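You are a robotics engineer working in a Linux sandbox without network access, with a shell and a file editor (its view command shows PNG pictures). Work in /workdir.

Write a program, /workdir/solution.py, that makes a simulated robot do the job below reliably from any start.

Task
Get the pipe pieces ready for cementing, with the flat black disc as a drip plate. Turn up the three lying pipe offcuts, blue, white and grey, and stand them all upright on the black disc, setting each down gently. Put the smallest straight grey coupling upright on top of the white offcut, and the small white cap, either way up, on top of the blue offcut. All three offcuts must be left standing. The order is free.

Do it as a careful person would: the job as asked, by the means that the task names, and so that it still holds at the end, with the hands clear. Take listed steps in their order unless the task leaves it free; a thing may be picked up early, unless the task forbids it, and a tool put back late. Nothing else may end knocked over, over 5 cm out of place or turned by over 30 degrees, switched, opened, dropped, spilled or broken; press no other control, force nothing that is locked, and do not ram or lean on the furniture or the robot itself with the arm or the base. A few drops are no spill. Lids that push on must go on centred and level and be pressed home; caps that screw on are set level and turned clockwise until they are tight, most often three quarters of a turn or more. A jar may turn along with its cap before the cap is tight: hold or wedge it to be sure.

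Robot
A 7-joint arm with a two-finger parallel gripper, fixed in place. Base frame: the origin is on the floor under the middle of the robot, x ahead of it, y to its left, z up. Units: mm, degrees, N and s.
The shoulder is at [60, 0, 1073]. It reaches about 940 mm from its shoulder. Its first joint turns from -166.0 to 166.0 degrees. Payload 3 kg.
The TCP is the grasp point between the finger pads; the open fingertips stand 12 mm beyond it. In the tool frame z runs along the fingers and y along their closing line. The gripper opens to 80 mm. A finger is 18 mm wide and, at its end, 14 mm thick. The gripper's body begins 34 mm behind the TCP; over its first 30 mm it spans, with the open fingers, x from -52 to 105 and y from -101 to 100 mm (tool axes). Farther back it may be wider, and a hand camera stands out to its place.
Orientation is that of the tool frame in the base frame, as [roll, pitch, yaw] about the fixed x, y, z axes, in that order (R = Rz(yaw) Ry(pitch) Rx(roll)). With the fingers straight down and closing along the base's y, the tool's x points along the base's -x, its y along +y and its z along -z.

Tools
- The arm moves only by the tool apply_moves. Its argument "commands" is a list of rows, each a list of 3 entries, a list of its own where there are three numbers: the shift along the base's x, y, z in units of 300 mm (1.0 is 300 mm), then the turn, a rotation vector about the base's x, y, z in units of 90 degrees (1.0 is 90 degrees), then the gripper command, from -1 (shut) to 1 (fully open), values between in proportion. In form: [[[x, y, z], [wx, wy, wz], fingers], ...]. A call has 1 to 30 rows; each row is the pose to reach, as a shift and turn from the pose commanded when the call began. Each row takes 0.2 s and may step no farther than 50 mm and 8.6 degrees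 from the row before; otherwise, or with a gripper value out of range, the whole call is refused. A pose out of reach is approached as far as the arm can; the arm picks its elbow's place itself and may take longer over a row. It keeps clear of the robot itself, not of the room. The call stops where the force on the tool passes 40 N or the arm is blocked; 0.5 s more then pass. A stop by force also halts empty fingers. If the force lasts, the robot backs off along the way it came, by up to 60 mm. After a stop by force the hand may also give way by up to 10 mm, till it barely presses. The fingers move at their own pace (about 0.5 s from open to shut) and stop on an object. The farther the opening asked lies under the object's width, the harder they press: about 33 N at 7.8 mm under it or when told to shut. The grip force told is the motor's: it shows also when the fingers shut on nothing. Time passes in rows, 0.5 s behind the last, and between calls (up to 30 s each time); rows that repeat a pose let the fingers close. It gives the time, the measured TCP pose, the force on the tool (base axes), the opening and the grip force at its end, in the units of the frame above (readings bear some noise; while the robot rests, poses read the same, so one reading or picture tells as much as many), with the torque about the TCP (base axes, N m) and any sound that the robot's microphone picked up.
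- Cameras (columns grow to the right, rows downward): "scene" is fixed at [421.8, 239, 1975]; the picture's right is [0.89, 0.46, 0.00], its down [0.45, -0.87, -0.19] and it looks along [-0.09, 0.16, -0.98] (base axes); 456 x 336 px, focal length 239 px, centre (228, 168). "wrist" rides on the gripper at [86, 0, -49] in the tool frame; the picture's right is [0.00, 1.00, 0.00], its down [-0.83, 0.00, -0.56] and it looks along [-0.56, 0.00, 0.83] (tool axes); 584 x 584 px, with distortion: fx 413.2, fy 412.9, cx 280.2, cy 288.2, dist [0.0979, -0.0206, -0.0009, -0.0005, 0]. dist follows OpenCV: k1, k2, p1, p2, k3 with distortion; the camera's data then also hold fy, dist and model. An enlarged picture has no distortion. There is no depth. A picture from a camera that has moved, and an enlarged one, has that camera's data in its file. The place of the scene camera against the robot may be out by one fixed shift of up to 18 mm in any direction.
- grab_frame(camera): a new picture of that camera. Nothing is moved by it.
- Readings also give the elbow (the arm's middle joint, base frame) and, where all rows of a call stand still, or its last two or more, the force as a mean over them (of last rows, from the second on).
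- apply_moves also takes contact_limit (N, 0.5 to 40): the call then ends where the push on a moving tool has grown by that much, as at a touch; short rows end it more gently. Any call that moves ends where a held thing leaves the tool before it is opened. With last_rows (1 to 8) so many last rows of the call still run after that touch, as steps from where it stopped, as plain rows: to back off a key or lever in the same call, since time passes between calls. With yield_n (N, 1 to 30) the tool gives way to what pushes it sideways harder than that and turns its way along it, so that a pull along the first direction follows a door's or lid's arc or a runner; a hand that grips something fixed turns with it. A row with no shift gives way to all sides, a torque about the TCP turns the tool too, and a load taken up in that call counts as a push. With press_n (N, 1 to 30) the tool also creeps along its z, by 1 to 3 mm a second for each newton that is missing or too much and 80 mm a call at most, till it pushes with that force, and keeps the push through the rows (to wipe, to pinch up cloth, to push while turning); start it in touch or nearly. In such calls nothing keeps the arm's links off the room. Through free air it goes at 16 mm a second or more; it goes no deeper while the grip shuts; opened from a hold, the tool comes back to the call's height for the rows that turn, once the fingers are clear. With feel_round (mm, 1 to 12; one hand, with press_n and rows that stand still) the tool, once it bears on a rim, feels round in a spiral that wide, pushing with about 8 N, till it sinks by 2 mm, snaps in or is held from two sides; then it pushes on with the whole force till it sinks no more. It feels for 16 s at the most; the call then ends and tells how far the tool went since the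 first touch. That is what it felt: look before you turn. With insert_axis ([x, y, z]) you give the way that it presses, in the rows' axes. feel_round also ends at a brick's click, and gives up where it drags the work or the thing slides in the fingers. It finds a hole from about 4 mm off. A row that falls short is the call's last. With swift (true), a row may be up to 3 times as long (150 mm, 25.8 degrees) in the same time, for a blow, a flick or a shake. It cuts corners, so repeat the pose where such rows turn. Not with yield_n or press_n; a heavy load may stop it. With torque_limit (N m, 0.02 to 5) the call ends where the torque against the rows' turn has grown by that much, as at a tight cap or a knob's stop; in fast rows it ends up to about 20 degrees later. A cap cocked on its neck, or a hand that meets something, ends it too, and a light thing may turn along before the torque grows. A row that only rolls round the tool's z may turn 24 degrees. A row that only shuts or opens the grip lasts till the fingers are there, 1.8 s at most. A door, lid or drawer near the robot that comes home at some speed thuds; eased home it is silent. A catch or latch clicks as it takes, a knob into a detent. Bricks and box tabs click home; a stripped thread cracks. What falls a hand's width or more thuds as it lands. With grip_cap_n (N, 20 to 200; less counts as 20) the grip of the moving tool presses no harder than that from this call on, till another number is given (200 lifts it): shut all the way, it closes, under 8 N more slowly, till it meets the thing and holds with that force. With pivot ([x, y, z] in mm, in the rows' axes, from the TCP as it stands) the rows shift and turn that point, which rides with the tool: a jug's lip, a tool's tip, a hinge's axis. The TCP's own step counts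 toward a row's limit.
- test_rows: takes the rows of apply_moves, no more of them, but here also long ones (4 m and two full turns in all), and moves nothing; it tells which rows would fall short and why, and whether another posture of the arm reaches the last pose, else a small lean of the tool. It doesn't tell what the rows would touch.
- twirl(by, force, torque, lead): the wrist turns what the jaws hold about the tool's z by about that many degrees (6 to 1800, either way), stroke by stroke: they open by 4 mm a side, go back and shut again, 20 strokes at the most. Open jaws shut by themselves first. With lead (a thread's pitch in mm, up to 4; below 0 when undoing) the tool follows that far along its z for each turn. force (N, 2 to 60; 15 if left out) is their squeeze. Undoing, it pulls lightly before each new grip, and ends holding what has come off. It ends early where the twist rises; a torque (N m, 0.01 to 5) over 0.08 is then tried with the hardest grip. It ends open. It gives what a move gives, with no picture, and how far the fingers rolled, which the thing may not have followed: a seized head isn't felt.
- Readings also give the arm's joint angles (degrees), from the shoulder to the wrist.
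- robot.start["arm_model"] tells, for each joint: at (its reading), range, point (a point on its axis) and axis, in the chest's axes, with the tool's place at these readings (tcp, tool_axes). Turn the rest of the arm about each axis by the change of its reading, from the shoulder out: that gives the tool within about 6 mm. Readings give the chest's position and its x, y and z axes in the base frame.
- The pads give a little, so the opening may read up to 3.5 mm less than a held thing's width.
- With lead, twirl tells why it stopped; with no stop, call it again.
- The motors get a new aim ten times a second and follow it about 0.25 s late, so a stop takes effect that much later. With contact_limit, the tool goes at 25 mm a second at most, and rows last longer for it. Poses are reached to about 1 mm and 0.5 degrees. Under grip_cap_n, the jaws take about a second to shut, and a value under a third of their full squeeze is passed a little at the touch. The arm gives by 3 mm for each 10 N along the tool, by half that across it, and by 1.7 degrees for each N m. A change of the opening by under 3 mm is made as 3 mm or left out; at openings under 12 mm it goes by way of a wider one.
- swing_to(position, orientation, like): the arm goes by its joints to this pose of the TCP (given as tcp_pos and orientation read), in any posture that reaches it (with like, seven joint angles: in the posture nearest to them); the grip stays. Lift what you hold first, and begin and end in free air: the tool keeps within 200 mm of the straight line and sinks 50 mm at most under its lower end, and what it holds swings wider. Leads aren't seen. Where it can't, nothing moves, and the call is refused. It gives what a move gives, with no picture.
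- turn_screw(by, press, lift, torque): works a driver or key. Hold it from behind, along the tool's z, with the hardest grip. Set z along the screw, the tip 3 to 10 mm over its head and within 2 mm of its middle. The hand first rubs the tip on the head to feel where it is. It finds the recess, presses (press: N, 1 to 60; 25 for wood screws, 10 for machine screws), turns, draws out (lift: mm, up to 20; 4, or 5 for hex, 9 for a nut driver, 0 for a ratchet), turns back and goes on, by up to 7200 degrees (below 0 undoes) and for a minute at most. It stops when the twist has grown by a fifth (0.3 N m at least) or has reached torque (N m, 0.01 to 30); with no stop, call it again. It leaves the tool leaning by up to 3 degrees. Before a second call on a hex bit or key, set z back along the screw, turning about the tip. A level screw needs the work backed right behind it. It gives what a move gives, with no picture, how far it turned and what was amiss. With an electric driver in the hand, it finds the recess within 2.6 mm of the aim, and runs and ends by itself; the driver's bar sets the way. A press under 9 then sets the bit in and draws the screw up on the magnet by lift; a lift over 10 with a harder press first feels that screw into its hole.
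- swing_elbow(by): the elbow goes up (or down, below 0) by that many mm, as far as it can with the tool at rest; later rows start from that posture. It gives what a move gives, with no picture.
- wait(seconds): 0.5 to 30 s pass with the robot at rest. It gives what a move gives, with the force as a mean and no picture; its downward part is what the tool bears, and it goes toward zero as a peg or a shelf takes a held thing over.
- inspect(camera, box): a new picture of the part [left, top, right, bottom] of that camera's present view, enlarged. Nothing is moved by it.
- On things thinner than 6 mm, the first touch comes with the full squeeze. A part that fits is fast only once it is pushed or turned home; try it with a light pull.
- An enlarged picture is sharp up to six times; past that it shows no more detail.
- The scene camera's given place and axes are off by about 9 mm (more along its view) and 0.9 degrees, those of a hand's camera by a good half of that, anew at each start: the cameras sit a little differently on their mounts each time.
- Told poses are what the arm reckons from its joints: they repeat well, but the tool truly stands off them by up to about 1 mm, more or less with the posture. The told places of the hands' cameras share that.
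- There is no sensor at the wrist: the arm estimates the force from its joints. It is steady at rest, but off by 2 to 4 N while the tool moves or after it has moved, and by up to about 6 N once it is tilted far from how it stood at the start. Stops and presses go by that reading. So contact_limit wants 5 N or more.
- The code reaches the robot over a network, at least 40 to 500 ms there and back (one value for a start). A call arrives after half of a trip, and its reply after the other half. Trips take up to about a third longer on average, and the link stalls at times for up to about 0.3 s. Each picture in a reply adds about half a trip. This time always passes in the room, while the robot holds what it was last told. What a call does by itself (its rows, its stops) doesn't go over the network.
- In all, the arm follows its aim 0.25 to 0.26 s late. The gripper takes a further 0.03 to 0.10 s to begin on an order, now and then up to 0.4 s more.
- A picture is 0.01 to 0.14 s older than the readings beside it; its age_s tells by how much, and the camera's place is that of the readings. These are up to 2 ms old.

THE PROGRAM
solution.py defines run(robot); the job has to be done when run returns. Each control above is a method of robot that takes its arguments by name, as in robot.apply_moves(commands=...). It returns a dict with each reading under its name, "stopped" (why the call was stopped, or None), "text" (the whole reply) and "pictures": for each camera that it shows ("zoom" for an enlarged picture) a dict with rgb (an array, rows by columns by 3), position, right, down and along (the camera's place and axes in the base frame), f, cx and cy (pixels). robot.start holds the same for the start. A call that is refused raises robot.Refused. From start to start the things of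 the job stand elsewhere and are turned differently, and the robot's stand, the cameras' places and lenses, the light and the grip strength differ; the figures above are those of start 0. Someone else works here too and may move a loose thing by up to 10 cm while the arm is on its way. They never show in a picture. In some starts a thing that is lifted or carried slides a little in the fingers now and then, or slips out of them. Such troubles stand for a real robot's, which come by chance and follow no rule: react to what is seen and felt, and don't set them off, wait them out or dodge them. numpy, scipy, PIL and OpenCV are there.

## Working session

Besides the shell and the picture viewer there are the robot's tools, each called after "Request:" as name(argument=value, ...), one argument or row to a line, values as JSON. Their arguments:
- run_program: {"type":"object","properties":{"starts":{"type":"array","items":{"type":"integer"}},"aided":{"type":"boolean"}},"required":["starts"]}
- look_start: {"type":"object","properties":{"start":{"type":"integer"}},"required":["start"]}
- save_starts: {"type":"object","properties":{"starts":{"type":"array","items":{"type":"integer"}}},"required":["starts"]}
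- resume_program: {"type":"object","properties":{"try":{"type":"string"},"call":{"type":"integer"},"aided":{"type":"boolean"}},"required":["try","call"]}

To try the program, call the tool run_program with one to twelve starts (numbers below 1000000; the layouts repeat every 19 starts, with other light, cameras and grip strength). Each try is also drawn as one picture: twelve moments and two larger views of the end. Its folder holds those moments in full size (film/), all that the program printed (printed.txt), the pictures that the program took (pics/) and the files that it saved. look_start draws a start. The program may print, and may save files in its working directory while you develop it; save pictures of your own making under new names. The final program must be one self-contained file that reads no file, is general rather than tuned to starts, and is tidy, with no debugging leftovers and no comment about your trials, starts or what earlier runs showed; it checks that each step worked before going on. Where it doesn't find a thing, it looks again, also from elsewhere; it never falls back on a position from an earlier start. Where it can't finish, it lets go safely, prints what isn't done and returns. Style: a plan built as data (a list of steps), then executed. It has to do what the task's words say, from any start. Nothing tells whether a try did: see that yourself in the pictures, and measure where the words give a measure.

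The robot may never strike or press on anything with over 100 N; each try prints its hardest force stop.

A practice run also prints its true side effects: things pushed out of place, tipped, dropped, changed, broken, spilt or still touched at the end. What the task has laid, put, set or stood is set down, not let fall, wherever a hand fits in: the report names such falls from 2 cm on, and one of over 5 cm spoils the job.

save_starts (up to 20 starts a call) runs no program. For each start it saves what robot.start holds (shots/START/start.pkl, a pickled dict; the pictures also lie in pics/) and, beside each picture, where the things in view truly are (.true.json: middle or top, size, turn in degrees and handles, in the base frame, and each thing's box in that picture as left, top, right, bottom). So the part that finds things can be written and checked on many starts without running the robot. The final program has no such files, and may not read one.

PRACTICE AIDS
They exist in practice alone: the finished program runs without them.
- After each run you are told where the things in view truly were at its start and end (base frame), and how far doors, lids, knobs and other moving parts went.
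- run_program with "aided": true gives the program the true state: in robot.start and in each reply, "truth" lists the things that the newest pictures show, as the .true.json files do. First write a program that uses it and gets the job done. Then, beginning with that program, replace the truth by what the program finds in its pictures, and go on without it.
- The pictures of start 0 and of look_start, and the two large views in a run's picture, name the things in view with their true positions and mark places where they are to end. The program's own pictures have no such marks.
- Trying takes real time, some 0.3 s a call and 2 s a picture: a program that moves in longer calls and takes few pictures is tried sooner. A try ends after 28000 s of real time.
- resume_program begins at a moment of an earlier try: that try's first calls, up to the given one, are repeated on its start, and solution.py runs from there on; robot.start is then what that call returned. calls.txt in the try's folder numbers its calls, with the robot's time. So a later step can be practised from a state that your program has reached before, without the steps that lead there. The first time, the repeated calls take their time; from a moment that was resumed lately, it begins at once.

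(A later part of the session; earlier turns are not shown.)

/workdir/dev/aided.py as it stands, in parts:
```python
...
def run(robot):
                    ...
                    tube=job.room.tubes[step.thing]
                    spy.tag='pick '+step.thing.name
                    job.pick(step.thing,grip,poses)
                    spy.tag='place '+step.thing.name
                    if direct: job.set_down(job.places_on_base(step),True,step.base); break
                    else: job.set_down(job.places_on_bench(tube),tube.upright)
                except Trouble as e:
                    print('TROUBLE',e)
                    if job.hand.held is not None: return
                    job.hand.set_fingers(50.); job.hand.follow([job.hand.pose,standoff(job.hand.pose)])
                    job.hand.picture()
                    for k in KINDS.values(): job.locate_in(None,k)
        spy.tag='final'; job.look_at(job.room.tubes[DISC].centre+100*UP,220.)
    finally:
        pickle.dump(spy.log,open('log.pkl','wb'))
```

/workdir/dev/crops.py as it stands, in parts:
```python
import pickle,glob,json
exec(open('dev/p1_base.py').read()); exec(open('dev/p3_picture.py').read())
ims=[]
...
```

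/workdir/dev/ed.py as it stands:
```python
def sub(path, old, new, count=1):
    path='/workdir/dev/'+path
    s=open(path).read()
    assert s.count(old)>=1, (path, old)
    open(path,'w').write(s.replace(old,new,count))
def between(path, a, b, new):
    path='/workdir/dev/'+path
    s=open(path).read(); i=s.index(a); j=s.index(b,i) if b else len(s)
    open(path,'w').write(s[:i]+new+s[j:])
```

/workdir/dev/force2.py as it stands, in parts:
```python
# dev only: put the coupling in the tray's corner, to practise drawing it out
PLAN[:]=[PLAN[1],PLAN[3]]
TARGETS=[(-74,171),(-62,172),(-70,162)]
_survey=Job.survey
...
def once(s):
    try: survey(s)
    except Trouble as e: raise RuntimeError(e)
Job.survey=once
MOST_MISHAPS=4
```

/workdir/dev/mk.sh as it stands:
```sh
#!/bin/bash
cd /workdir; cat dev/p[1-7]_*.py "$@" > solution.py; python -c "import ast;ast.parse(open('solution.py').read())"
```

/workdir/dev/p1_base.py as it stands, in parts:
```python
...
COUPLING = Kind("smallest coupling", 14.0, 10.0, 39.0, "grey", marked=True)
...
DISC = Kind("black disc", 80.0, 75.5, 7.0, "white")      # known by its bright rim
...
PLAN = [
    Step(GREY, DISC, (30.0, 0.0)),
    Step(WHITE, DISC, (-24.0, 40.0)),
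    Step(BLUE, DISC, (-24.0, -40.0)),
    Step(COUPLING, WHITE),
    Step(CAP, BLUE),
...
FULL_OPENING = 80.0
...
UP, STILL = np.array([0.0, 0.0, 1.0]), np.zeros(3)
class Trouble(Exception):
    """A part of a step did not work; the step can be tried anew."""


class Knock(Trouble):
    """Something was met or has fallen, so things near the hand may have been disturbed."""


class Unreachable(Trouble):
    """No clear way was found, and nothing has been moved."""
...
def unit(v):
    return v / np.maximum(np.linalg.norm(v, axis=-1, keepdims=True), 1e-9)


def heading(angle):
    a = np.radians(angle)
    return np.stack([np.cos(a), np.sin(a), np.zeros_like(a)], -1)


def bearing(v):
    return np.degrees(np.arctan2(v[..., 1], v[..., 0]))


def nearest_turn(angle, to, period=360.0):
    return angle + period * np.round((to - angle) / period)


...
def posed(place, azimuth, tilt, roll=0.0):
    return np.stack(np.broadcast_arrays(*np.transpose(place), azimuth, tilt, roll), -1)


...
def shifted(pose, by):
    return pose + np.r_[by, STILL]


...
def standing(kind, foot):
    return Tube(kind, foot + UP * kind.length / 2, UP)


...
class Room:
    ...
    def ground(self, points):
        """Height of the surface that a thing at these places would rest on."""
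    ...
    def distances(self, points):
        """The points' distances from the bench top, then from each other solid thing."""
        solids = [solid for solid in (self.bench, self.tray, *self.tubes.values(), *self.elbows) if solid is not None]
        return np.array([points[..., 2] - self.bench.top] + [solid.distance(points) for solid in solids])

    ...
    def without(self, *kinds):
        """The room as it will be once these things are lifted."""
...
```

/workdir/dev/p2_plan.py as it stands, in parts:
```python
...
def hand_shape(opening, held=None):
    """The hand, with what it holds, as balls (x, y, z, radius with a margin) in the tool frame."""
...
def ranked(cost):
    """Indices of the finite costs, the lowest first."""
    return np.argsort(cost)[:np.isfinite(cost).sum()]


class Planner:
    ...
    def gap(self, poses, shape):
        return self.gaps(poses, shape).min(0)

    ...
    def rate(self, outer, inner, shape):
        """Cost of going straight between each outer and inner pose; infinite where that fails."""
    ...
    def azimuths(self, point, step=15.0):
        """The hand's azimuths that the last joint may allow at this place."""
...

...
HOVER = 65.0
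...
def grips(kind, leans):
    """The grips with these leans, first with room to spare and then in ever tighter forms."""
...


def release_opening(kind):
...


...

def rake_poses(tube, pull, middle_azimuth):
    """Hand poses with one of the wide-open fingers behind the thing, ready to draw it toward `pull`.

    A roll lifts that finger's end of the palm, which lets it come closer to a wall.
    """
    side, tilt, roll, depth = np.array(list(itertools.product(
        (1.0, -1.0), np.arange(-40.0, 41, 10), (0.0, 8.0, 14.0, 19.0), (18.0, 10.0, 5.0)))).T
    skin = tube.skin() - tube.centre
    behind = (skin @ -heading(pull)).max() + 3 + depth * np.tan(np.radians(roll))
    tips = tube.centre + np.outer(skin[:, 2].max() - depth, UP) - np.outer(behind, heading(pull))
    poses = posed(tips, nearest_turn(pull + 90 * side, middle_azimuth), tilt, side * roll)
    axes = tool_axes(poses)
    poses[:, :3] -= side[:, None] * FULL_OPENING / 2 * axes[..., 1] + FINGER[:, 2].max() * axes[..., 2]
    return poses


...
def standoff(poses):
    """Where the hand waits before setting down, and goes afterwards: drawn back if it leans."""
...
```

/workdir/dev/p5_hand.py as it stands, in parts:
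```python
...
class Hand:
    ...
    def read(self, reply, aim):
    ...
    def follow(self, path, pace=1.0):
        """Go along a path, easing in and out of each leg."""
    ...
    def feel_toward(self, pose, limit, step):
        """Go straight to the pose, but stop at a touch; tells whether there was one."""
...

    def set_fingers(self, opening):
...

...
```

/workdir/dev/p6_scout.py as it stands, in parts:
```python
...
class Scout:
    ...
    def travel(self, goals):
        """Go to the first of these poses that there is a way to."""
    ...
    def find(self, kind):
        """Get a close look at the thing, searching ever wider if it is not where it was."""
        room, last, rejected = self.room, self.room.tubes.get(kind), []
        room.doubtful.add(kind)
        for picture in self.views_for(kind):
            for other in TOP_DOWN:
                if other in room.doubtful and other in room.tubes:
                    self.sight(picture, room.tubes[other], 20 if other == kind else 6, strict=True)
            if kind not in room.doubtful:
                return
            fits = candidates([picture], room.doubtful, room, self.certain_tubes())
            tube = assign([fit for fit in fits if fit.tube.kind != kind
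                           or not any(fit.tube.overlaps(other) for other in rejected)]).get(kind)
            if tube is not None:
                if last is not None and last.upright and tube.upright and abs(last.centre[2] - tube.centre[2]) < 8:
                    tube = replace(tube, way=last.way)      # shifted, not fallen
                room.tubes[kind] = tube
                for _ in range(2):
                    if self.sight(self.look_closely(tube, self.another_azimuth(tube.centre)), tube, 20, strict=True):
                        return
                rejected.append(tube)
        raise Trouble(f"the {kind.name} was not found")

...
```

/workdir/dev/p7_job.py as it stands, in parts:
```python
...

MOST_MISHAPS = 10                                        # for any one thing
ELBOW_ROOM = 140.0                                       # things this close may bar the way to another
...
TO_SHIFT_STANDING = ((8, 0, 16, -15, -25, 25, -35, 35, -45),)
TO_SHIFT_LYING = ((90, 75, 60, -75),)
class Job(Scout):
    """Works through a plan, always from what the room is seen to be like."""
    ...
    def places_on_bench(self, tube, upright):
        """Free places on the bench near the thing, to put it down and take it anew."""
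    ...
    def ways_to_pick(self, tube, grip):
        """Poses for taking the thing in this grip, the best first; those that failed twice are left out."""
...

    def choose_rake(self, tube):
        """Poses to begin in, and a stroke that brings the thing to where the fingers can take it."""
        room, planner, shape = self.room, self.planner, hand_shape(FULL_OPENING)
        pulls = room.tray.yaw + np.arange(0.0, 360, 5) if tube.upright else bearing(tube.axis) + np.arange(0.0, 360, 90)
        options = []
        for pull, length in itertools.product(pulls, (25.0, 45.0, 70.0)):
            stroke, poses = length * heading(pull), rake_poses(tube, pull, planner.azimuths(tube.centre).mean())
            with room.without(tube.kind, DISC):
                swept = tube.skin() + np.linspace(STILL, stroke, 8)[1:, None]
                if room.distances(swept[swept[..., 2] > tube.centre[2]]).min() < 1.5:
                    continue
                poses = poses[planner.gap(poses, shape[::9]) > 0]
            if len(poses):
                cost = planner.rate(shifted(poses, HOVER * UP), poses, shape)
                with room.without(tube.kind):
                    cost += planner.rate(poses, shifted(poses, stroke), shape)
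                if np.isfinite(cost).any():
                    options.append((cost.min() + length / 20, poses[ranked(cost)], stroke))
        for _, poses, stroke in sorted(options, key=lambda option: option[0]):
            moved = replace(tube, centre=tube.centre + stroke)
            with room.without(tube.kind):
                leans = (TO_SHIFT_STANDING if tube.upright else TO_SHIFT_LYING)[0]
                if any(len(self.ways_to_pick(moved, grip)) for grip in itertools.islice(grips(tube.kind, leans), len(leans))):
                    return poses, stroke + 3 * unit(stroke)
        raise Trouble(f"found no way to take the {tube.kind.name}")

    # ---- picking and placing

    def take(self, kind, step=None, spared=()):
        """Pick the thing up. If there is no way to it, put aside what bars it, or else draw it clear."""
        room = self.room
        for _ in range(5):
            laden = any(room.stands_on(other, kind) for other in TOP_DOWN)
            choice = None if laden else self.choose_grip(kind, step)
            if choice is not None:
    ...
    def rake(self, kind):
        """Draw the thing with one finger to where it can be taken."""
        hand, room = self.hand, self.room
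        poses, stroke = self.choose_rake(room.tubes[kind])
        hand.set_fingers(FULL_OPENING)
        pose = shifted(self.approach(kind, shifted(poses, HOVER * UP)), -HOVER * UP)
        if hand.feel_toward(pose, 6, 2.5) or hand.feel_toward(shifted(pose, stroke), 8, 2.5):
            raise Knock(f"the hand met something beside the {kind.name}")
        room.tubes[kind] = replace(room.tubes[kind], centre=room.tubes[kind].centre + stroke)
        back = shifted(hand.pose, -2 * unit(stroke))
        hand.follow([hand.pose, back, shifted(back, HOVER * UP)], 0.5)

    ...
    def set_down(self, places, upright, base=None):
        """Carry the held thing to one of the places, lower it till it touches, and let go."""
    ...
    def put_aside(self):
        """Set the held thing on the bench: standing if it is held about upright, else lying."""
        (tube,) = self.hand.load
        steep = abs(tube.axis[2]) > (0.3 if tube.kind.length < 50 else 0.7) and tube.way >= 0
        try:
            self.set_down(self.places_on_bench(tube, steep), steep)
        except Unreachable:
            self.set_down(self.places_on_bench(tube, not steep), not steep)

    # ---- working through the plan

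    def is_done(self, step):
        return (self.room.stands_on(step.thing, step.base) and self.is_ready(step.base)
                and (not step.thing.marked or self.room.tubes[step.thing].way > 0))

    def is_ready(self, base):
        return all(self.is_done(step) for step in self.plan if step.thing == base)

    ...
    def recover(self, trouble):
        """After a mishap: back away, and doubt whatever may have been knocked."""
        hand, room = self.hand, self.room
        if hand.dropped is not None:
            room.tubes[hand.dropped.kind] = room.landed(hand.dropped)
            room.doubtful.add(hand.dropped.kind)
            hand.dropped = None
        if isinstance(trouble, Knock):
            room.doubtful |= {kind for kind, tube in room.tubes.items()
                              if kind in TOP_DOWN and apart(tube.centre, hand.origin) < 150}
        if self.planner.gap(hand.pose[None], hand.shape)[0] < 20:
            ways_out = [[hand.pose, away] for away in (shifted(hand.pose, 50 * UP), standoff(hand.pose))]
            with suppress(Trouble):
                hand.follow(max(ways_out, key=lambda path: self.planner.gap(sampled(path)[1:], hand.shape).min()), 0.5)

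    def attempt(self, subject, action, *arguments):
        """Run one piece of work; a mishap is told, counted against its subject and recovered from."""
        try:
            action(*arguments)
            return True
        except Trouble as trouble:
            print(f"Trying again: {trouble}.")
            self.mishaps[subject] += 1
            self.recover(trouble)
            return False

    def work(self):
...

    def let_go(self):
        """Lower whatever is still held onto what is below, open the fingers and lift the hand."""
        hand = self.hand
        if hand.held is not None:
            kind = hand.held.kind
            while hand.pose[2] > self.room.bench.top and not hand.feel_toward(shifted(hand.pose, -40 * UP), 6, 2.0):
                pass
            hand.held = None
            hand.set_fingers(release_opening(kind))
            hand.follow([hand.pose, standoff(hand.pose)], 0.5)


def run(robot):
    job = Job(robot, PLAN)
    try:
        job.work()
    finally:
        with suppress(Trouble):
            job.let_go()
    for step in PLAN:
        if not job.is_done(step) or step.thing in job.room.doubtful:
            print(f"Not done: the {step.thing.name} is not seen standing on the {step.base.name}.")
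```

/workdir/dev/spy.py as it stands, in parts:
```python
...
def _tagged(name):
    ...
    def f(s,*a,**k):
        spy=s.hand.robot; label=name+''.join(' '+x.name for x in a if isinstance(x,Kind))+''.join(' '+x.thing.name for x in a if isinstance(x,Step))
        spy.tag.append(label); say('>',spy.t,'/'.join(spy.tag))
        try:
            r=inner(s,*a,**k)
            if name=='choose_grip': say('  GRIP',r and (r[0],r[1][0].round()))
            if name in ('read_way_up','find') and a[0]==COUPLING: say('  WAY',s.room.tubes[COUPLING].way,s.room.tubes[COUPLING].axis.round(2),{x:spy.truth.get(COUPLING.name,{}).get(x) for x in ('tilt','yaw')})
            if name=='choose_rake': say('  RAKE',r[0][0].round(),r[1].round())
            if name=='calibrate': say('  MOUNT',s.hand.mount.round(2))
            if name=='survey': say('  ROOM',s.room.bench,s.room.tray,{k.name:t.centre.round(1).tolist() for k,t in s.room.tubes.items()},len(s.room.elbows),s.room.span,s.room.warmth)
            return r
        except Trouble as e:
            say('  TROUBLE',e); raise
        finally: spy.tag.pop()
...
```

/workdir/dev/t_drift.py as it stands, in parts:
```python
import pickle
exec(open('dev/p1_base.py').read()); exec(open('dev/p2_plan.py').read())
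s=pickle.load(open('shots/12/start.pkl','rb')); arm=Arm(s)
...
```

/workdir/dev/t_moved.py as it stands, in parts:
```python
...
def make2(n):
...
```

```bash
cd /workdir; python - <<'EOF'
exec(open('/workdir/dev/ed.py').read())
between('p2_plan.py','def rake_poses','    tips =','''def rake_poses(tube, pull, middle_azimuth, on_top):
    """Hand poses with one of the wide-open fingers behind the thing, or on its rim, to draw it toward `pull`.

    A roll lifts that finger's end of the palm, which lets it come closer to a wall.
    """
    side, tilt, roll, depth = np.array(list(itertools.product(
        (1.0, -1.0), np.arange(-40.0, 41, 10), (0.0, 8.0, 14.0, 19.0), (0.0,) if on_top else (18.0, 10.0, 5.0)))).T
    skin = tube.skin() - tube.centre
    behind = depth * np.tan(np.radians(roll)) + (0 if on_top else (skin @ -heading(pull)).max() + 3)
''')
between('p7_job.py','    def choose_rake','    # ---- picking and placing','''    def rakes(self, tube, on_top):
        """(cost, poses to begin in, stroke) for each way to draw the thing along the ground."""
        room, planner, shape = self.room, self.planner, hand_shape(FULL_OPENING)
        pulls = room.tray.yaw + np.arange(0.0, 360, 5) if tube.upright else bearing(tube.axis) + np.arange(0.0, 360, 90)
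        for pull, length in itertools.product(pulls, (25.0, 45.0, 70.0)):
            stroke = length * heading(pull)
            swept = tube.skin() + np.linspace(STILL, stroke, 8)[1:, None]
            with room.without(DISC):
                if room.distances(swept[swept[..., 2] > tube.centre[2]]).min() < 1.5:
                    continue
            poses = rake_poses(tube, pull, planner.azimuths(tube.centre).mean(), on_top)
            poses = poses[planner.gap(poses, shape[::9]) > 0]
            if len(poses):
                cost = planner.rate(shifted(poses, HOVER * UP), poses, shape) + planner.rate(shifted(poses, stroke), poses, shape)
                if np.isfinite(cost).any():
                    yield cost.min() + length / 20, poses[ranked(cost)], stroke

    def choose_rake(self, tube):
        """Poses to begin in, a stroke that brings the thing to where it can be taken, and the finger's place."""
        (leans,) = TO_SHIFT_STANDING if tube.upright else TO_SHIFT_LYING
        roomy = list(grips(tube.kind, leans))[:len(leans)]
        for on_top in (False, True) if tube.upright else (False,):
            with self.room.without(tube.kind):
                for _, poses, stroke in sorted(self.rakes(tube, on_top), key=lambda option: option[0]):
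                    if any(len(self.ways_to_pick(replace(tube, centre=tube.centre + stroke), grip)) for grip in roomy):
                        return poses, stroke + 3 * unit(stroke), on_top
        raise Trouble(f"found no way to take the {tube.kind.name}")

''')
sub('p7_job.py','poses, stroke = self.choose_rake','poses, stroke, on_top = self.choose_rake')
sub('p7_job.py','''        if hand.feel_toward(pose, 6, 2.5) or hand.feel_toward(shifted(pose, stroke), 8, 2.5):
            raise Knock(f"the hand met something beside the {kind.name}")
''','''        if hand.feel_toward(shifted(pose, 5 * on_top * UP), 6, 2.5):
            raise Knock(f"the hand met something over the {kind.name}")
        if on_top:
            hand.feel_toward(shifted(pose, -6 * UP), 5, 0.6)
            pose = shifted(hand.pose, -1.0 * UP)
        if hand.feel_toward(shifted(pose, stroke), 9, 2.5):
            raise Knock(f"the {kind.name} met something as it was drawn")
''')
sub('p7_job.py','''        back = shifted(hand.pose, -2 * unit(stroke))
''','''        back = shifted(hand.pose, 4 * UP if on_top else -2 * unit(stroke))
''')
sub('force2.py','TARGETS=[(-74,171),(-62,172),(-70,162)]','TARGETS=[(-95,172)]*3')
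sub('force2.py','PLAN[:]=[PLAN[1],PLAN[3]]','PLAN[:]=[]')
sub('force2.py',"Job.survey=once","""def work(s):
    once(s); s.take(COUPLING); s.put_aside()
Job.work=work""")
sub('spy.py',"r[1].round())\n","r[1].round(),r[2])\n")
EOF
dev/mk.sh dev/spy.py dev/force2.py;  cat > /tmp/t.py <<'EOF'
exec(open('/workdir/dev/t_moved.py').read().rsplit("if __name__",1)[0])
job,loc=make2(int(sys.argv[1])); room=job.room
for uv in [[-75.0, 162.0], [-104.0, 176.0], [-76.0, 173.0], [-85.0, 176.0], [-98.0, 173.0], [-95.0, 170.0],[-112,174]]:
    t=standing(COUPLING,loc(*uv,4)); room.tubes[COUPLING]=t; t0=time.time()
    try:
        P,s,o=job.choose_rake(t); del room.tubes[COUPLING]; print(uv,o,(P[0]-np.r_[t.centre,room.tray.yaw,0,0]).round(),round(np.linalg.norm(s)),round(bearing(s)-room.tray.yaw),job.planner.gap(P[:1],hand_shape(80)).round(1),round(time.time()-t0,1),flush=True)
    except Trouble: print(uv,None,round(time.time()-t0,1))
  
az=nearest_turn(room.tray.yaw-90,job.planner.azimuths(room.tray.centre).mean()); room.tubes.pop(COUPLING,0)
print(job.planner.gap(np.array([posed(loc(u,167,38),az,-25.) for u in (20,-6,-27)]),hand_shape(80)))
EOF
(python /tmp/t.py 1 > /tmp/a.txt &  python /tmp/t.py 2 > /tmp/b.txt; wait); cat /tmp/a.txt /tmp/b.txt
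```

```text
[-75.0, 162.0] False [ 19.  15.  15. -85. -30. -14.] 48 5 [0.2] 2.7
[-104.0, 176.0] None 1.8
[-76.0, 173.0] False [ 17.  16.  16. -85. -20. -14.] 48 5 [3.8] 2.1
[-85.0, 176.0] True [ 32.  26.  24. -90. -30.  -8.] 48 0 [2.1] 3.2
[-98.0, 173.0] None 2.3
[-95.0, 170.0] None 3.1
[-112, 174] None 1.5
[7.87398518 7.20733605 5.98701551]
[-75.0, 162.0] False [ 24.   1.  16. -85. -10. -14.] 48 5 [3.9] 3.3
[-104.0, 176.0] None 2.0
[-76.0, 173.0] False [ 24.  -1.  16. -85. -20. -14.] 48 5 [3.8] 2.3
[-85.0, 176.0] True [ 42.  -2.  21. -90. -20. -14.] 48 0 [8.9] 3.5
[-98.0, 173.0] None 3.2
[-95.0, 170.0] None 3.1
[-112, 174] None 1.5
[7.87398518 7.20733605 5.98701551]
```

```bash
cd /workdir; python - <<'EOF'
exec(open('/workdir/dev/ed.py').read())
between('p7_job.py','    def choose_rake','    # ---- picking and placing','''    def choose_rake(self, tube):
        """Poses to begin in, a stroke, and whether the finger goes on top, as it does for want of room behind."""
        (leans,) = TO_SHIFT_STANDING if tube.upright else TO_SHIFT_LYING
        roomy = list(grips(tube.kind, leans))[:len(leans)]
        for on_top in (False, True) if tube.upright else (False,):
            with self.room.without(tube.kind):
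                for _, poses, stroke in sorted(self.rakes(tube, on_top), key=lambda option: option[0]):
                    drawn = replace(tube, centre=tube.centre + stroke)
                    if on_top or any(len(self.ways_to_pick(drawn, grip)) for grip in roomy):
                        return poses, stroke + 3 * unit(stroke), on_top
        raise Trouble(f"found no way to take the {tube.kind.name}")

''')
sub('p7_job.py','(25.0, 45.0, 70.0)','(26.0, 42.0, 60.0)')
EOF
dev/mk.sh dev/spy.py dev/force2.py; (python /tmp/t.py 1 > /tmp/a.txt &  python /tmp/t.py 2 > /tmp/b.txt; wait); cat /tmp/a.txt /tmp/b.txt
```

```text
[-75.0, 162.0] False [ 15.  17.  11. -80. -20. -14.] 45 10 [0.1] 2.9
[-104.0, 176.0] None 1.9
[-76.0, 173.0] False [ 17.  16.  16. -85. -20. -14.] 45 5 [3.8] 2.3
[-85.0, 176.0] True [ 32.  26.  24. -90. -30.  -8.] 29 0 [2.1] 2.9
[-98.0, 173.0] None 2.5
[-95.0, 170.0] True [ 28.  31.  21. -85. -20. -14.] 29 5 [2.9] 2.5
[-112, 174] None 1.4
[7.87398518 7.20733605 5.98701551]
[-75.0, 162.0] False [ 24.   1.  16. -85. -10. -14.] 45 5 [3.9] 3.3
[-104.0, 176.0] None 2.0
[-76.0, 173.0] False [ 24.  -1.  16. -85. -20. -14.] 45 5 [3.8] 2.6
[-85.0, 176.0] True [ 42.  -2.  21. -90. -20. -14.] 29 0 [8.9] 3.1
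[-98.0, 173.0] True [ 42.   2.  17. -85. -20. -19.] 29 5 [4.] 2.7
[-95.0, 170.0] True [ 42.   2.  21. -85. -20. -14.] 29 5 [2.9] 2.7
[-112, 174] None 1.5
[7.87398518 7.20733605 5.98701551]
```

Request:
run_program(
  starts=[1,7],
  aided=true,
)

```text
start 1: the program ran to its end; ended at 303 s after 178 calls; force stops 0; side effects: none; picture: runs/018_start1/film.png
truly, at the start (base frame, mm): pipe offcut middle [438.0, 354.0, 875.0], turned -45.0 degrees; reactor disc middle [617.0, 482.0, 863.0], turned 40.0 degrees; pipe coupling middle [163.0, 729.0, 884.0], turned -136.0 degrees; pipe offcut middle [566.0, 241.0, 875.0], turned -45.0 degrees; pipe offcut middle [668.0, 103.0, 875.0], turned -45.0 degrees; end cap middle [518.0, 403.0, 868.0], turned -21.0 degrees
truly, at the end (base frame, mm): pipe offcut middle [438.0, 354.0, 875.0], turned -45.0 degrees; reactor disc middle [617.0, 482.0, 863.0], turned 40.0 degrees; pipe coupling middle [737.0, 286.0, 880.0], turned 22.0 degrees; pipe offcut middle [566.0, 241.0, 875.0], turned -45.0 degrees; pipe offcut middle [668.0, 103.0, 875.0], turned -45.0 degrees; end cap middle [518.0, 403.0, 868.0], turned -21.0 degrees; thread tape middle [845.0, 463.0, 1212.0], turned -19.0 degrees; small parts bin middle [845.0, 463.0, 1230.0], turned -135.0 degrees; flare nut middle [767.0, 541.0, 1214.0], turned 101.0 degrees; small parts bin middle [767.0, 541.0, 1230.0], turned -135.0 degrees; cable gland middle [689.0, 619.0, 1219.0], turned 168.0 degrees; small parts bin middle [689.0, 619.0, 1230.0], turned -135.0 degrees
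robot time 302.9 pictures 32

start 7: the program crashed; ended at 447 s after 226 calls; force stops 0; side effects: none; picture: runs/018_start7/film.png
truly, at the start (base frame, mm): pipe offcut middle [560.0, -110.0, 875.0], turned -90.0 degrees; reactor disc middle [914.0, -189.0, 863.0], turned -174.0 degrees; pipe coupling middle [631.0, 351.0, 884.0], turned 179.0 degrees; pipe offcut middle [570.0, -280.0, 875.0], turned -90.0 degrees; pipe offcut middle [545.0, -450.0, 875.0], turned -90.0 degrees; end cap middle [578.0, -355.0, 868.0], turned 81.0 degrees
truly, at the end (base frame, mm): pipe offcut middle [560.0, -110.0, 875.0], turned -90.0 degrees; reactor disc middle [914.0, -189.0, 863.0], turned -174.0 degrees; pipe coupling middle [638.0, 376.0, 884.0], turned 47.0 degrees; pipe offcut middle [570.0, -280.0, 875.0], turned -90.0 degrees; pipe offcut middle [545.0, -450.0, 875.0], turned -90.0 degrees; end cap middle [578.0, -355.0, 868.0], turned 81.0 degrees; pipe coupling middle [571.0, 340.0, 887.0], turned -165.0 degrees; pipe coupling middle [641.0, 279.0, 892.0], turned -176.0 degrees; pipe elbow middle [724.0, 344.0, 877.0], turned -171.0 degrees; parts tray middle [670.0, 220.0, 915.0], turned -177.0 degrees; pipe elbow middle [738.0, 238.0, 880.0], turned 177.0 degrees; pipe elbow middle [736.0, 145.0, 883.0], turned -167.0 degrees; thread tape middle [925.0, 120.0, 1182.0], turned 124.0 degrees; small parts bin middle [925.0, 120.0, 1200.0], turned -180.0 degrees
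robot time 446.8 pictures 37
Traceback (most recent call last):
  File "solution.py", line 1730, in run
    try: _run(spy)
         ~~~~^^^^^
  File "solution.py", line 1643, in run
    job.work()
    ~~~~~~~~^^
  File "solution.py", line 1766, in work
    once(s); s.take(COUPLING); s.put_aside()
             ~~~~~~^^^^^^^^^^
  File "solution.py", line 1457, in take
    raise Trouble(f"the {kind.name} is still out of the fingers' reach")
<run_path>.Trouble: the smallest coupling is still out of the fingers' reach
```

```bash
cd /workdir; for s in 1 7; do grep -v 'PIC\|WAY\|LOAD' runs/018_start$s/moves.txt | sed -n '/NOW/,$p' | awk '/RAKE/{f=1} /find/{f=0} f||!/^     /' | cut -c1-150 | head -36; done
```

```text
NOW -96.16650410695053 170.28268851810543
> 204.9 choose_grip smallest coupling
  GRIP None
> 204.9 rake smallest coupling
> 204.9 rake smallest coupling/choose_rake
  RAKE [120. 739. 904. -37. -20. -14.] [17. 23.  0.] True
     210.8 7 [118.8, 737.4, 968.9] [-165.0, -18.9, 137.7] [0.5, 2.2, 0.8] 79.7 [72, 44, 12, 71, 17, 70, 114]  
  SIGHT smallest coupling loose unseen s=0.00 e=0.00 sh=0.00 col=None shift=[ 0.5 -0.9  0. ] err [ 0.2 -0.9 -0.5] tilt 0/0
     217.8 24 [120.0, 739.1, 909.9] [-165.1, -19.6, 138.2] [0.7, 0.0, 2.4] 79.7 [72, 48, 12, 73, 17, 64, 111]  
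     221.1 20 [120.4, 739.0, 905.5] [-164.7, -19.6, 138.0] [0.0, 0.8, 1.3] 79.7 [72, 48, 12, 73, 17, 64, 111] stopped in row 13: the force on the tool
  TRUTH moved smallest coupling [92.0, 708.0, 884.0] -> [106.0, 719.0, 885.0] 8
     224.2 12 [136.5, 761.9, 904.5] [-164.8, -19.6, 138.1] [0.7, 0.4, 0.4] 79.7 [72, 55, 12, 61, 16, 69, 112]  
     225.4 3 [137.5, 761.9, 907.8] [-164.9, -19.6, 138.1] [1.0, 3.5, -0.1] 79.7 [72, 55, 12, 61, 16, 70, 112]  
     227.2 6 [136.3, 761.7, 974.7] [-164.9, -19.6, 138.1] [1.7, 0.0, 0.9] 79.7 [72, 51, 12, 58, 16, 76, 114]  
> 227.2 find smallest coupling
  SIGHT smallest coupling strict YES s=0.64 e=0.50 sh=1.00 col=True shift=[ -1.6 -15.4   0. ] err [-0.5 -0.2 -0.5] tilt 0/0
> 231.3 choose_grip smallest coupling
  GRIP None
> 231.3 rake smallest coupling
> 231.3 rake smallest coupling/choose_rake
  RAKE [125. 732. 898. -32. -30. -14.] [24. 38.  0.] False
     237.1 6 [125.3, 731.6, 962.6] [-164.1, -28.9, 140.4] [0.7, 1.1, 1.4] 79.7 [66, 43, 17, 77, 23, 66, 104]  
  SIGHT smallest coupling loose unseen s=0.00 e=0.00 sh=0.00 col=None shift=[ 0.5 -0.9  0. ] err [ 0.  -1.2 -0.5] tilt 0/0
     244.4 26 [125.0, 732.9, 898.7] [-164.2, -29.0, 140.4] [2.4, 2.1, 0.2] 79.7 [66, 48, 17, 78, 24, 60, 101]  
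  TRUTH moved smallest coupling [108.0, 716.0, 884.0] -> [129.0, 751.0, 884.0] 0
     248.7 18 [148.1, 770.4, 898.9] [-163.3, -28.9, 140.0] [1.2, -0.6, 1.3] 79.7 [68, 58, 16, 58, 21, 69, 104]  
     249.9 3 [147.4, 769.2, 898.6] [-163.4, -28.9, 140.0] [2.0, -0.5, 0.8] 79.7 [68, 58, 16, 59, 21, 69, 104]  
     251.8 6 [146.6, 768.2, 964.1] [-163.3, -28.9, 140.0] [-0.1, 2.7, 1.5] 79.7 [67, 54, 16, 57, 21, 74, 107]  
> 251.8 find smallest coupling
  SIGHT smallest coupling strict YES s=0.63 e=0.47 sh=0.92 col=True shift=[-2.1 -2.6  0. ] err [ 0.1  0.4 -0.5] tilt 0/0
> 255.4 choose_grip smallest coupling
  GRIP (Grip(lean=-15, depth=11.142857142857142, opening=42.0), array([129., 751., 892., -35., -15.,   0.]))
> 255.4 pick smallest coupling
  SIGHT smallest coupling loose unseen s=0.00 e=0.00 sh=0.00 col=None shift=[ 0.5 -0.9  0. ] err [ 0.7 -0.6 -0.5] tilt 0/0
> 268.0 put_aside
> 268.0 put_aside/set_down
NOW -94.47405518136773 178.54959311334378
> 239.3 choose_grip smallest coupling
  GRIP None
> 239.3 rake smallest coupling
> 239.3 rake smallest coupling/choose_rake
  RAKE [607. 392. 901. -87. -20. -19.] [29.  2.  0.] True
     244.8 4 [590.2, 377.6, 1127.6] [-179.8, -9.6, -22.5] [1.1, 1.1, -2.3] 79.6 [24, 14, 15, 94, -13, 68, -114]  
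     248.5 15 [595.7, 382.1, 1093.3] [-173.3, -13.2, -105.4] [1.9, 0.1, -0.5] 79.6 [34, 24, 7, 82, -16, 82, -32]  
     252.3 15 [601.5, 387.6, 1059.5] [-166.8, -16.1, 170.9] [2.8, 2.2, -2.7] 79.6 [36, 39, -2, 60, 2, 101, 42]  
     256.0 15 [607.9, 391.7, 1025.6] [-159.9, -19.1, 86.3] [2.9, 0.5, -3.5] 79.6 [37, 29, -11, 85, 32, 77, 107]  
     257.6 4 [606.7, 392.5, 965.2] [-160.2, -18.8, 86.5] [4.0, 1.3, -2.2] 79.6 [37, 33, -10, 89, 33, 71, 104]  
  SIGHT smallest coupling loose unseen s=0.00 e=0.00 sh=0.00 col=None shift=[ 0.5 -0.9  0. ] err [ 1.1 -0.  -0.5] tilt 0/0
     264.9 24 [607.8, 392.2, 905.6] [-159.8, -18.7, 86.4] [2.6, -0.4, -3.2] 79.6 [36, 37, -9, 90, 35, 66, 101]  
     268.2 19 [607.6, 391.6, 901.5] [-159.4, -18.7, 86.2] [4.0, -1.8, -2.8] 79.6 [36, 38, -9, 89, 35, 66, 101] stopped in row 13: the force on the too
  TRUTH moved smallest coupling [565.0, 393.0, 884.0] -> [580.0, 388.0, 887.0] 21
     271.4 12 [635.8, 393.7, 900.9] [-159.5, -18.7, 86.3] [2.2, 0.8, -2.8] 79.6 [34, 43, -9, 81, 34, 70, 102]  
  TRUTH moved smallest coupling [580.0, 388.0, 887.0] -> [566.0, 387.0, 884.0] 0
     272.8 3 [635.9, 393.7, 904.7] [-159.5, -18.8, 86.3] [4.9, 1.7, -3.1] 79.6 [34, 42, -9, 81, 34, 70, 102]  
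     274.7 6 [635.7, 393.1, 969.7] [-159.5, -18.7, 86.3] [2.8, 1.4, -2.7] 79.6 [34, 38, -9, 79, 32, 76, 105]  
> 274.7 find smallest coupling
  SIGHT smallest coupling strict no s=0.27 e=0.23 sh=1.00 col=None shift=[-20.  -11.4   0. ] err [ 8.5 -2.9 -0.5] tilt 0/0
  SIGHT smallest coupling strict YES s=0.60 e=0.43 sh=1.00 col=True shift=[ 0.1 -0.7  0. ] err [-0.3  0.6 -0.5] tilt 0/0
> 290.9 choose_grip smallest coupling
  GRIP None
> 290.9 rake smallest coupling
> 290.9 rake smallest coupling/choose_rake
  RAKE [607. 389. 904. -82. -20. -14.] [29.  4.  0.] True
     299.2 18 [591.6, 377.1, 1067.8] [-172.7, -14.9, -166.7] [1.4, 3.4, -1.9] 79.6 [35, 31, 0, 72, -1, 93, 22]  
     303.6 18 [607.6, 388.7, 1067.0] [-165.2, -19.4, 92.9] [0.9, 2.6, -2.3] 79.6 [35, 26, -8, 84, 28, 78, 105]  
     305.4 5 [607.0, 389.8, 968.6] [-165.2, -19.4, 93.1] [1.7, 1.9, -2.3] 79.6 [35, 30, -7, 91, 30, 67, 100]  
  SIGHT smallest coupling loose unseen s=0.00 e=0.00 sh=0.00 col=None shift=[ 0.5 -0.9  0. ] err [ 0.2 -0.3 -0.5] tilt 0/0
     312.8 25 [607.0, 389.5, 909.8] [-165.2, -19.4, 93.1] [3.3, 1.4, -2.1] 79.6 [36, 35, -8, 93, 32, 62, 96]  
     316.0 20 [607.3, 389.2, 906.0] [-164.7, -19.4, 92.9] [1.6, 0.3, -3.1] 79.6 [36, 36, -8, 92, 32, 62, 96] stopped in row 12: the force on the tool 
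  TRUTH moved smallest coupling [566.0, 387.0, 884.0] -> [582.0, 382.0, 887.0] 16
     319.1 12 [635.9, 393.7, 905.2] [-164.6, -19.4, 92.9] [1.7, -0.6, 1.5] 79.6 [35, 41, -7, 84, 32, 66, 97]  
  TRUTH moved smallest coupling [582.0, 382.0, 887.0] -> [572.0, 380.0, 884.0] 0
```

```bash
cd /workdir; python - <<'EOF'
exec(open('/workdir/dev/ed.py').read())
sub('p1_base.py','''    """A part of a step did not work; the step can be tried anew."""
''','''    """A part of a step did not work; the step can be tried anew."""
    weight = 1


class Missing(Trouble):
    """A thing does not show anywhere on the bench."""
    weight = 4
''')
sub('p6_scout.py','raise Trouble(f"the {kind.name} was not found")','raise Missing(f"the {kind.name} was not found")')
sub('p7_job.py','self.mishaps[subject] += 1','self.mishaps[subject] += trouble.weight')
sub('p7_job.py','MOST_MISHAPS = 10 ','MOST_MISHAPS = 12 ')
between('p7_job.py','''        try:
            self.set_down(self.places_on_bench(tube, steep)''','    # ---- working through','''        for upright in (steep, not steep):
            with suppress(Unreachable):
                return self.set_down(self.places_on_bench(tube, upright), upright)
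        self.let_go()
        raise Knock(f"the {tube.kind.name} had to be put down askew")

    def let_go(self):
        """Lower the held thing, however it sits in the fingers, till it touches the bench, and leave it."""
        hand = self.hand
        (tube,) = hand.load
        centres, _ = self.places_on_bench(tube, False)
        with suppress(Unreachable):
            self.travel(posed(centres + hand.origin - tube.centre + 90 * UP, *hand.pose[3:]))
        while hand.pose[2] > self.room.bench.top and not hand.feel_toward(shifted(hand.pose, -40 * UP), 6, 2.0):
            pass
        (hand.dropped,), hand.held = hand.load, None
        hand.set_fingers(release_opening(tube.kind))
        hand.follow([hand.pose, standoff(hand.pose)], 0.5)

''')
s=open('/workdir/dev/p7_job.py').read(); i=s.rindex('    def let_go(self):'); j=s.index('\ndef run(robot)')
s=s[:i].rstrip()+'\n\n'+s[j:]
s=s.replace('''        with suppress(Trouble):
            job.let_go()''','''        if job.hand.held is not None:
            with suppress(Trouble):
                job.let_go()''')
open('/workdir/dev/p7_job.py','w').write(s)
EOF
dev/mk.sh dev/spy.py; tail -30 dev/p7_job.py
```

```text
        reviewed = False
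        for _ in range(MOST_MISHAPS * 12):
            step = self.next_step()
            in_doubt = [kind for kind in TOP_DOWN if kind in room.doubtful and self.mishaps[kind] < MOST_MISHAPS
                        and (step is None or kind != step.thing)]
            if in_doubt:
                self.attempt(in_doubt[0], self.find, in_doubt[0])
            elif hand.held is not None and (step is None or step.thing != hand.held.kind):
                self.attempt(hand.held.kind, self.put_aside)
            elif step is not None:
                self.attempt(step.thing, self.do, step)
                reviewed = False
            elif not reviewed:
                room.doubtful |= set(TOP_DOWN)
                reviewed = True
            else:
                return


def run(robot):
    job = Job(robot, PLAN)
    try:
        job.work()
    finally:
        if job.hand.held is not None:
            with suppress(Trouble):
                job.let_go()
    for step in PLAN:
        if not job.is_done(step) or step.thing in job.room.doubtful:
            print(f"Not done: the {step.thing.name} is not seen standing on the {step.base.name}.")
```

Request:
run_program(
  starts=[2,5,8,9,10,11],
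  aided=true,
)

```text
start 2: the program ran to its end; ended at 418 s after 224 calls; force stops 0; side effects: none; picture: runs/019_start2/film.png
truly, at the start (base frame, mm): pipe offcut middle [510.0, -110.0, 875.0], turned -90.0 degrees; reactor disc middle [844.0, -178.0, 863.0], turned -145.0 degrees; pipe coupling middle [581.0, 351.0, 884.0], turned 179.0 degrees; pipe offcut middle [520.0, -280.0, 875.0], turned -90.0 degrees; pipe offcut middle [495.0, -450.0, 875.0], turned -90.0 degrees; end cap middle [436.0, -166.0, 868.0], turned -4.0 degrees; small parts bin middle [875.0, -210.0, 1230.0], turned -180.0 degrees; flare nut middle [875.0, -210.0, 1214.0], turned 56.0 degrees
truly, at the end (base frame, mm): pipe offcut middle [830.0, -137.0, 917.0], turned -99.0 degrees; reactor disc middle [844.0, -178.0, 863.0], turned -145.0 degrees; pipe coupling middle [829.0, -136.0, 987.0], turned 59.0 degrees; pipe offcut middle [871.0, -186.0, 907.0], turned -103.0 degrees; pipe offcut middle [814.0, -211.0, 932.0], turned -106.0 degrees; end cap middle [814.0, -209.0, 1005.0], turned 173.0 degrees; flare nut middle [875.0, -210.0, 1214.0], turned 56.0 degrees; small parts bin middle [875.0, -210.0, 1230.0], turned -180.0 degrees; cable gland middle [875.0, -100.0, 1219.0], turned 123.0 degrees; small parts bin middle [875.0, -100.0, 1230.0], turned -180.0 degrees; thread tape middle [875.0, -320.0, 1212.0], turned -64.0 degrees; small parts bin middle [875.0, -320.0, 1230.0], turned -180.0 degrees; thread tape middle [875.0, 120.0, 1182.0], turned 124.0 degrees; small parts bin middle [875.0, 120.0, 1200.0], turned -180.0 degrees; pipe elbow middle [686.0, 145.0, 883.0], turned -167.0 degrees; flare nut middle [875.0, 230.0, 1184.0], turned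 160.0 degrees
robot time 417.3 pictures 43

start 5: the program ran to its end; ended at 308 s after 210 calls; force stops 0; side effects: none; picture: runs/019_start5/film.png
truly, at the start (base frame, mm): pipe offcut middle [438.0, 283.0, 875.0], turned -45.0 degrees; reactor disc middle [767.0, 320.0, 863.0], turned 17.0 degrees; pipe coupling middle [163.0, 659.0, 884.0], turned -136.0 degrees; pipe offcut middle [566.0, 170.0, 875.0], turned -45.0 degrees; pipe offcut middle [668.0, 32.0, 875.0], turned -45.0 degrees; end cap middle [608.0, 100.0, 868.0], turned 81.0 degrees; small parts bin middle [689.0, 548.0, 1230.0], turned -135.0 degrees; cable gland middle [689.0, 548.0, 1219.0], turned 168.0 degrees; small parts bin middle [534.0, 704.0, 1200.0], turned -135.0 degrees; parts tray middle [283.0, 594.0, 915.0], turned -132.0 degrees; pipe elbow middle [382.0, 588.0, 883.0], turned -122.0 degrees
truly, at the end (base frame, mm): pipe offcut middle [730.0, 346.0, 917.0], turned -64.0 degrees; reactor disc middle [767.0, 320.0, 863.0], turned 17.0 degrees; pipe coupling middle [731.0, 345.0, 987.0], turned 109.0 degrees; pipe offcut middle [796.0, 333.0, 907.0], turned -66.0 degrees; pipe offcut middle [761.0, 276.0, 932.0], turned -68.0 degrees; end cap middle [761.0, 277.0, 1005.0], turned -104.0 degrees; thread tape middle [845.0, 392.0, 1212.0], turned -19.0 degrees; small parts bin middle [845.0, 392.0, 1230.0], turned -135.0 degrees; flare nut middle [767.0, 470.0, 1214.0], turned 101.0 degrees; small parts bin middle [767.0, 470.0, 1230.0], turned -135.0 degrees; cable gland middle [689.0, 548.0, 1219.0], turned 168.0 degrees; small parts bin middle [689.0, 548.0, 1230.0], turned -135.0 degrees
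robot time 307.9 pictures 42

start 8: the program ran to its end; ended at 328 s after 216 calls; force stops 0; side effects: none; picture: runs/019_start8/film.png
truly, at the start (base frame, mm): pipe offcut middle [509.0, 283.0, 875.0], turned -45.0 degrees; reactor disc middle [824.0, 199.0, 863.0], turned 44.0 degrees; pipe coupling middle [233.0, 659.0, 884.0], turned -136.0 degrees; pipe offcut middle [636.0, 170.0, 875.0], turned -45.0 degrees; pipe offcut middle [739.0, 32.0, 875.0], turned -45.0 degrees; end cap middle [550.0, 124.0, 868.0], turned -113.0 degrees
truly, at the end (base frame, mm): pipe offcut middle [788.0, 228.0, 917.0], turned -72.0 degrees; reactor disc middle [824.0, 198.0, 863.0], turned 44.0 degrees; pipe coupling middle [789.0, 227.0, 987.0], turned 121.0 degrees; pipe offcut middle [849.0, 207.0, 907.0], turned -79.0 degrees; pipe offcut middle [810.0, 156.0, 932.0], turned -169.0 degrees; end cap middle [810.0, 157.0, 1005.0], turned 64.0 degrees; thread tape middle [916.0, 392.0, 1212.0], turned -19.0 degrees; small parts bin middle [916.0, 392.0, 1230.0], turned -135.0 degrees; flare nut middle [838.0, 470.0, 1214.0], turned 101.0 degrees; small parts bin middle [838.0, 470.0, 1230.0], turned -135.0 degrees; cable gland middle [760.0, 548.0, 1219.0], turned 168.0 degrees; small parts bin middle [760.0, 548.0, 1230.0], turned -135.0 degrees
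robot time 327.6 pictures 42

start 9: the program ran to its end; ended at 428 s after 256 calls; force stops 0; side effects: none; picture: runs/019_start9/film.png
truly, at the start (base frame, mm): pipe offcut middle [438.0, 283.0, 875.0], turned -45.0 degrees; reactor disc middle [805.0, 151.0, 863.0], turned 18.0 degrees; pipe coupling middle [163.0, 659.0, 884.0], turned -136.0 degrees; pipe offcut middle [566.0, 170.0, 875.0], turned -45.0 degrees; pipe offcut middle [668.0, 32.0, 875.0], turned -45.0 degrees; end cap middle [575.0, 363.0, 868.0], turned -31.0 degrees
truly, at the end (base frame, mm): pipe offcut middle [775.0, 184.0, 917.0], turned -76.0 degrees; reactor disc middle [805.0, 151.0, 863.0], turned 18.0 degrees; pipe coupling middle [775.0, 184.0, 987.0], turned 119.0 degrees; pipe offcut middle [834.0, 156.0, 907.0], turned -79.0 degrees; pipe offcut middle [789.0, 110.0, 932.0], turned 8.0 degrees; end cap middle [789.0, 112.0, 1005.0], turned -179.0 degrees; thread tape middle [845.0, 393.0, 1212.0], turned -19.0 degrees; small parts bin middle [845.0, 393.0, 1230.0], turned -135.0 degrees; flare nut middle [767.0, 470.0, 1214.0], turned 101.0 degrees; small parts bin middle [767.0, 470.0, 1230.0], turned -135.0 degrees
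Trying again: the grey offcut has moved.
robot time 427.8 pictures 45

start 10: the program ran to its end; ended at 455 s after 278 calls; force stops 0; side effects: none; picture: runs/019_start10/film.png
truly, at the start (base frame, mm): pipe offcut middle [403.0, 247.0, 875.0], turned -45.0 degrees; reactor disc middle [861.0, 233.0, 863.0], turned -136.0 degrees; pipe coupling middle [127.0, 623.0, 884.0], turned -136.0 degrees; pipe offcut middle [530.0, 134.0, 875.0], turned -45.0 degrees; pipe offcut middle [633.0, -4.0, 875.0], turned -45.0 degrees; end cap middle [350.0, 281.0, 868.0], turned -161.0 degrees; flare nut middle [732.0, 435.0, 1214.0], turned 101.0 degrees; small parts bin middle [732.0, 435.0, 1230.0], turned -135.0 degrees; cable gland middle [654.0, 513.0, 1219.0], turned 168.0 degrees; small parts bin middle [654.0, 513.0, 1230.0], turned -135.0 degrees
truly, at the end (base frame, mm): pipe offcut middle [828.0, 263.0, 917.0], turned -71.0 degrees; reactor disc middle [861.0, 233.0, 863.0], turned -136.0 degrees; pipe coupling middle [830.0, 262.0, 987.0], turned 9.0 degrees; pipe offcut middle [890.0, 239.0, 907.0], turned -74.0 degrees; pipe offcut middle [851.0, 190.0, 932.0], turned -77.0 degrees; end cap middle [851.0, 192.0, 1005.0], turned 49.0 degrees; thread tape middle [810.0, 357.0, 1212.0], turned -19.0 degrees; small parts bin middle [810.0, 357.0, 1230.0], turned -135.0 degrees; flare nut middle [732.0, 435.0, 1214.0], turned 101.0 degrees; small parts bin middle [732.0, 435.0, 1230.0], turned -135.0 degrees; cable gland middle [654.0, 513.0, 1219.0], turned 168.0 degrees; small parts bin middle [654.0, 513.0, 1230.0], turned -135.0 degrees
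robot time 455.1 pictures 49

start 11: the program ran to its end; ended at 520 s after 314 calls; force stops 0; side effects: none; picture: runs/019_start11/film.png
truly, at the start (base frame, mm): pipe offcut middle [368.0, 283.0, 875.0], turned -45.0 degrees; reactor disc middle [631.0, 275.0, 863.0], turned -13.0 degrees; pipe coupling middle [92.0, 659.0, 884.0], turned -136.0 degrees; pipe offcut middle [495.0, 170.0, 875.0], turned -45.0 degrees; pipe offcut middle [597.0, 32.0, 875.0], turned -45.0 degrees; end cap middle [544.0, 98.0, 868.0], turned -137.0 degrees; parts tray middle [212.0, 594.0, 915.0], turned -132.0 degrees; small parts bin middle [463.0, 704.0, 1200.0], turned -135.0 degrees; thread tape middle [463.0, 704.0, 1182.0], turned 169.0 degrees; pipe elbow middle [311.0, 588.0, 883.0], turned -122.0 degrees; pipe coupling middle [149.0, 615.0, 892.0], turned -131.0 degrees; small parts bin middle [385.0, 781.0, 1200.0], turned -135.0 degrees; flare nut middle [385.0, 781.0, 1184.0], turned -155.0 degrees; pipe elbow middle [248.0, 655.0, 880.0], turned -138.0 degrees; cable gland middle [619.0, 548.0, 1219.0], turned 168.0 degrees; small parts bin middle [619.0, 548.0, 1230.0], turned -135.0 degrees
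truly, at the end (base frame, mm): pipe offcut middle [595.0, 300.0, 917.0], turned -60.0 degrees; reactor disc middle [631.0, 275.0, 863.0], turned -13.0 degrees; pipe coupling middle [597.0, 300.0, 987.0], turned 90.0 degrees; pipe offcut middle [657.0, 289.0, 907.0], turned -138.0 degrees; pipe offcut middle [629.0, 231.0, 932.0], turned 52.0 degrees; end cap middle [629.0, 233.0, 1005.0], turned 38.0 degrees; thread tape middle [774.0, 393.0, 1212.0], turned -19.0 degrees; small parts bin middle [774.0, 393.0, 1230.0], turned -135.0 degrees; flare nut middle [696.0, 470.0, 1214.0], turned 101.0 degrees; small parts bin middle [696.0, 470.0, 1230.0], turned -135.0 degrees; cable gland middle [619.0, 548.0, 1219.0], turned 168.0 degrees; small parts bin middle [619.0, 548.0, 1230.0], turned -135.0 degrees
Trying again: the grey offcut is no longer in the fingers.
Trying again: the grey offcut is no longer in the fingers.
Trying again: the white offcut is no longer in the fingers.
Trying again: the smallest coupling has moved.
robot time 519.6 pictures 56
```

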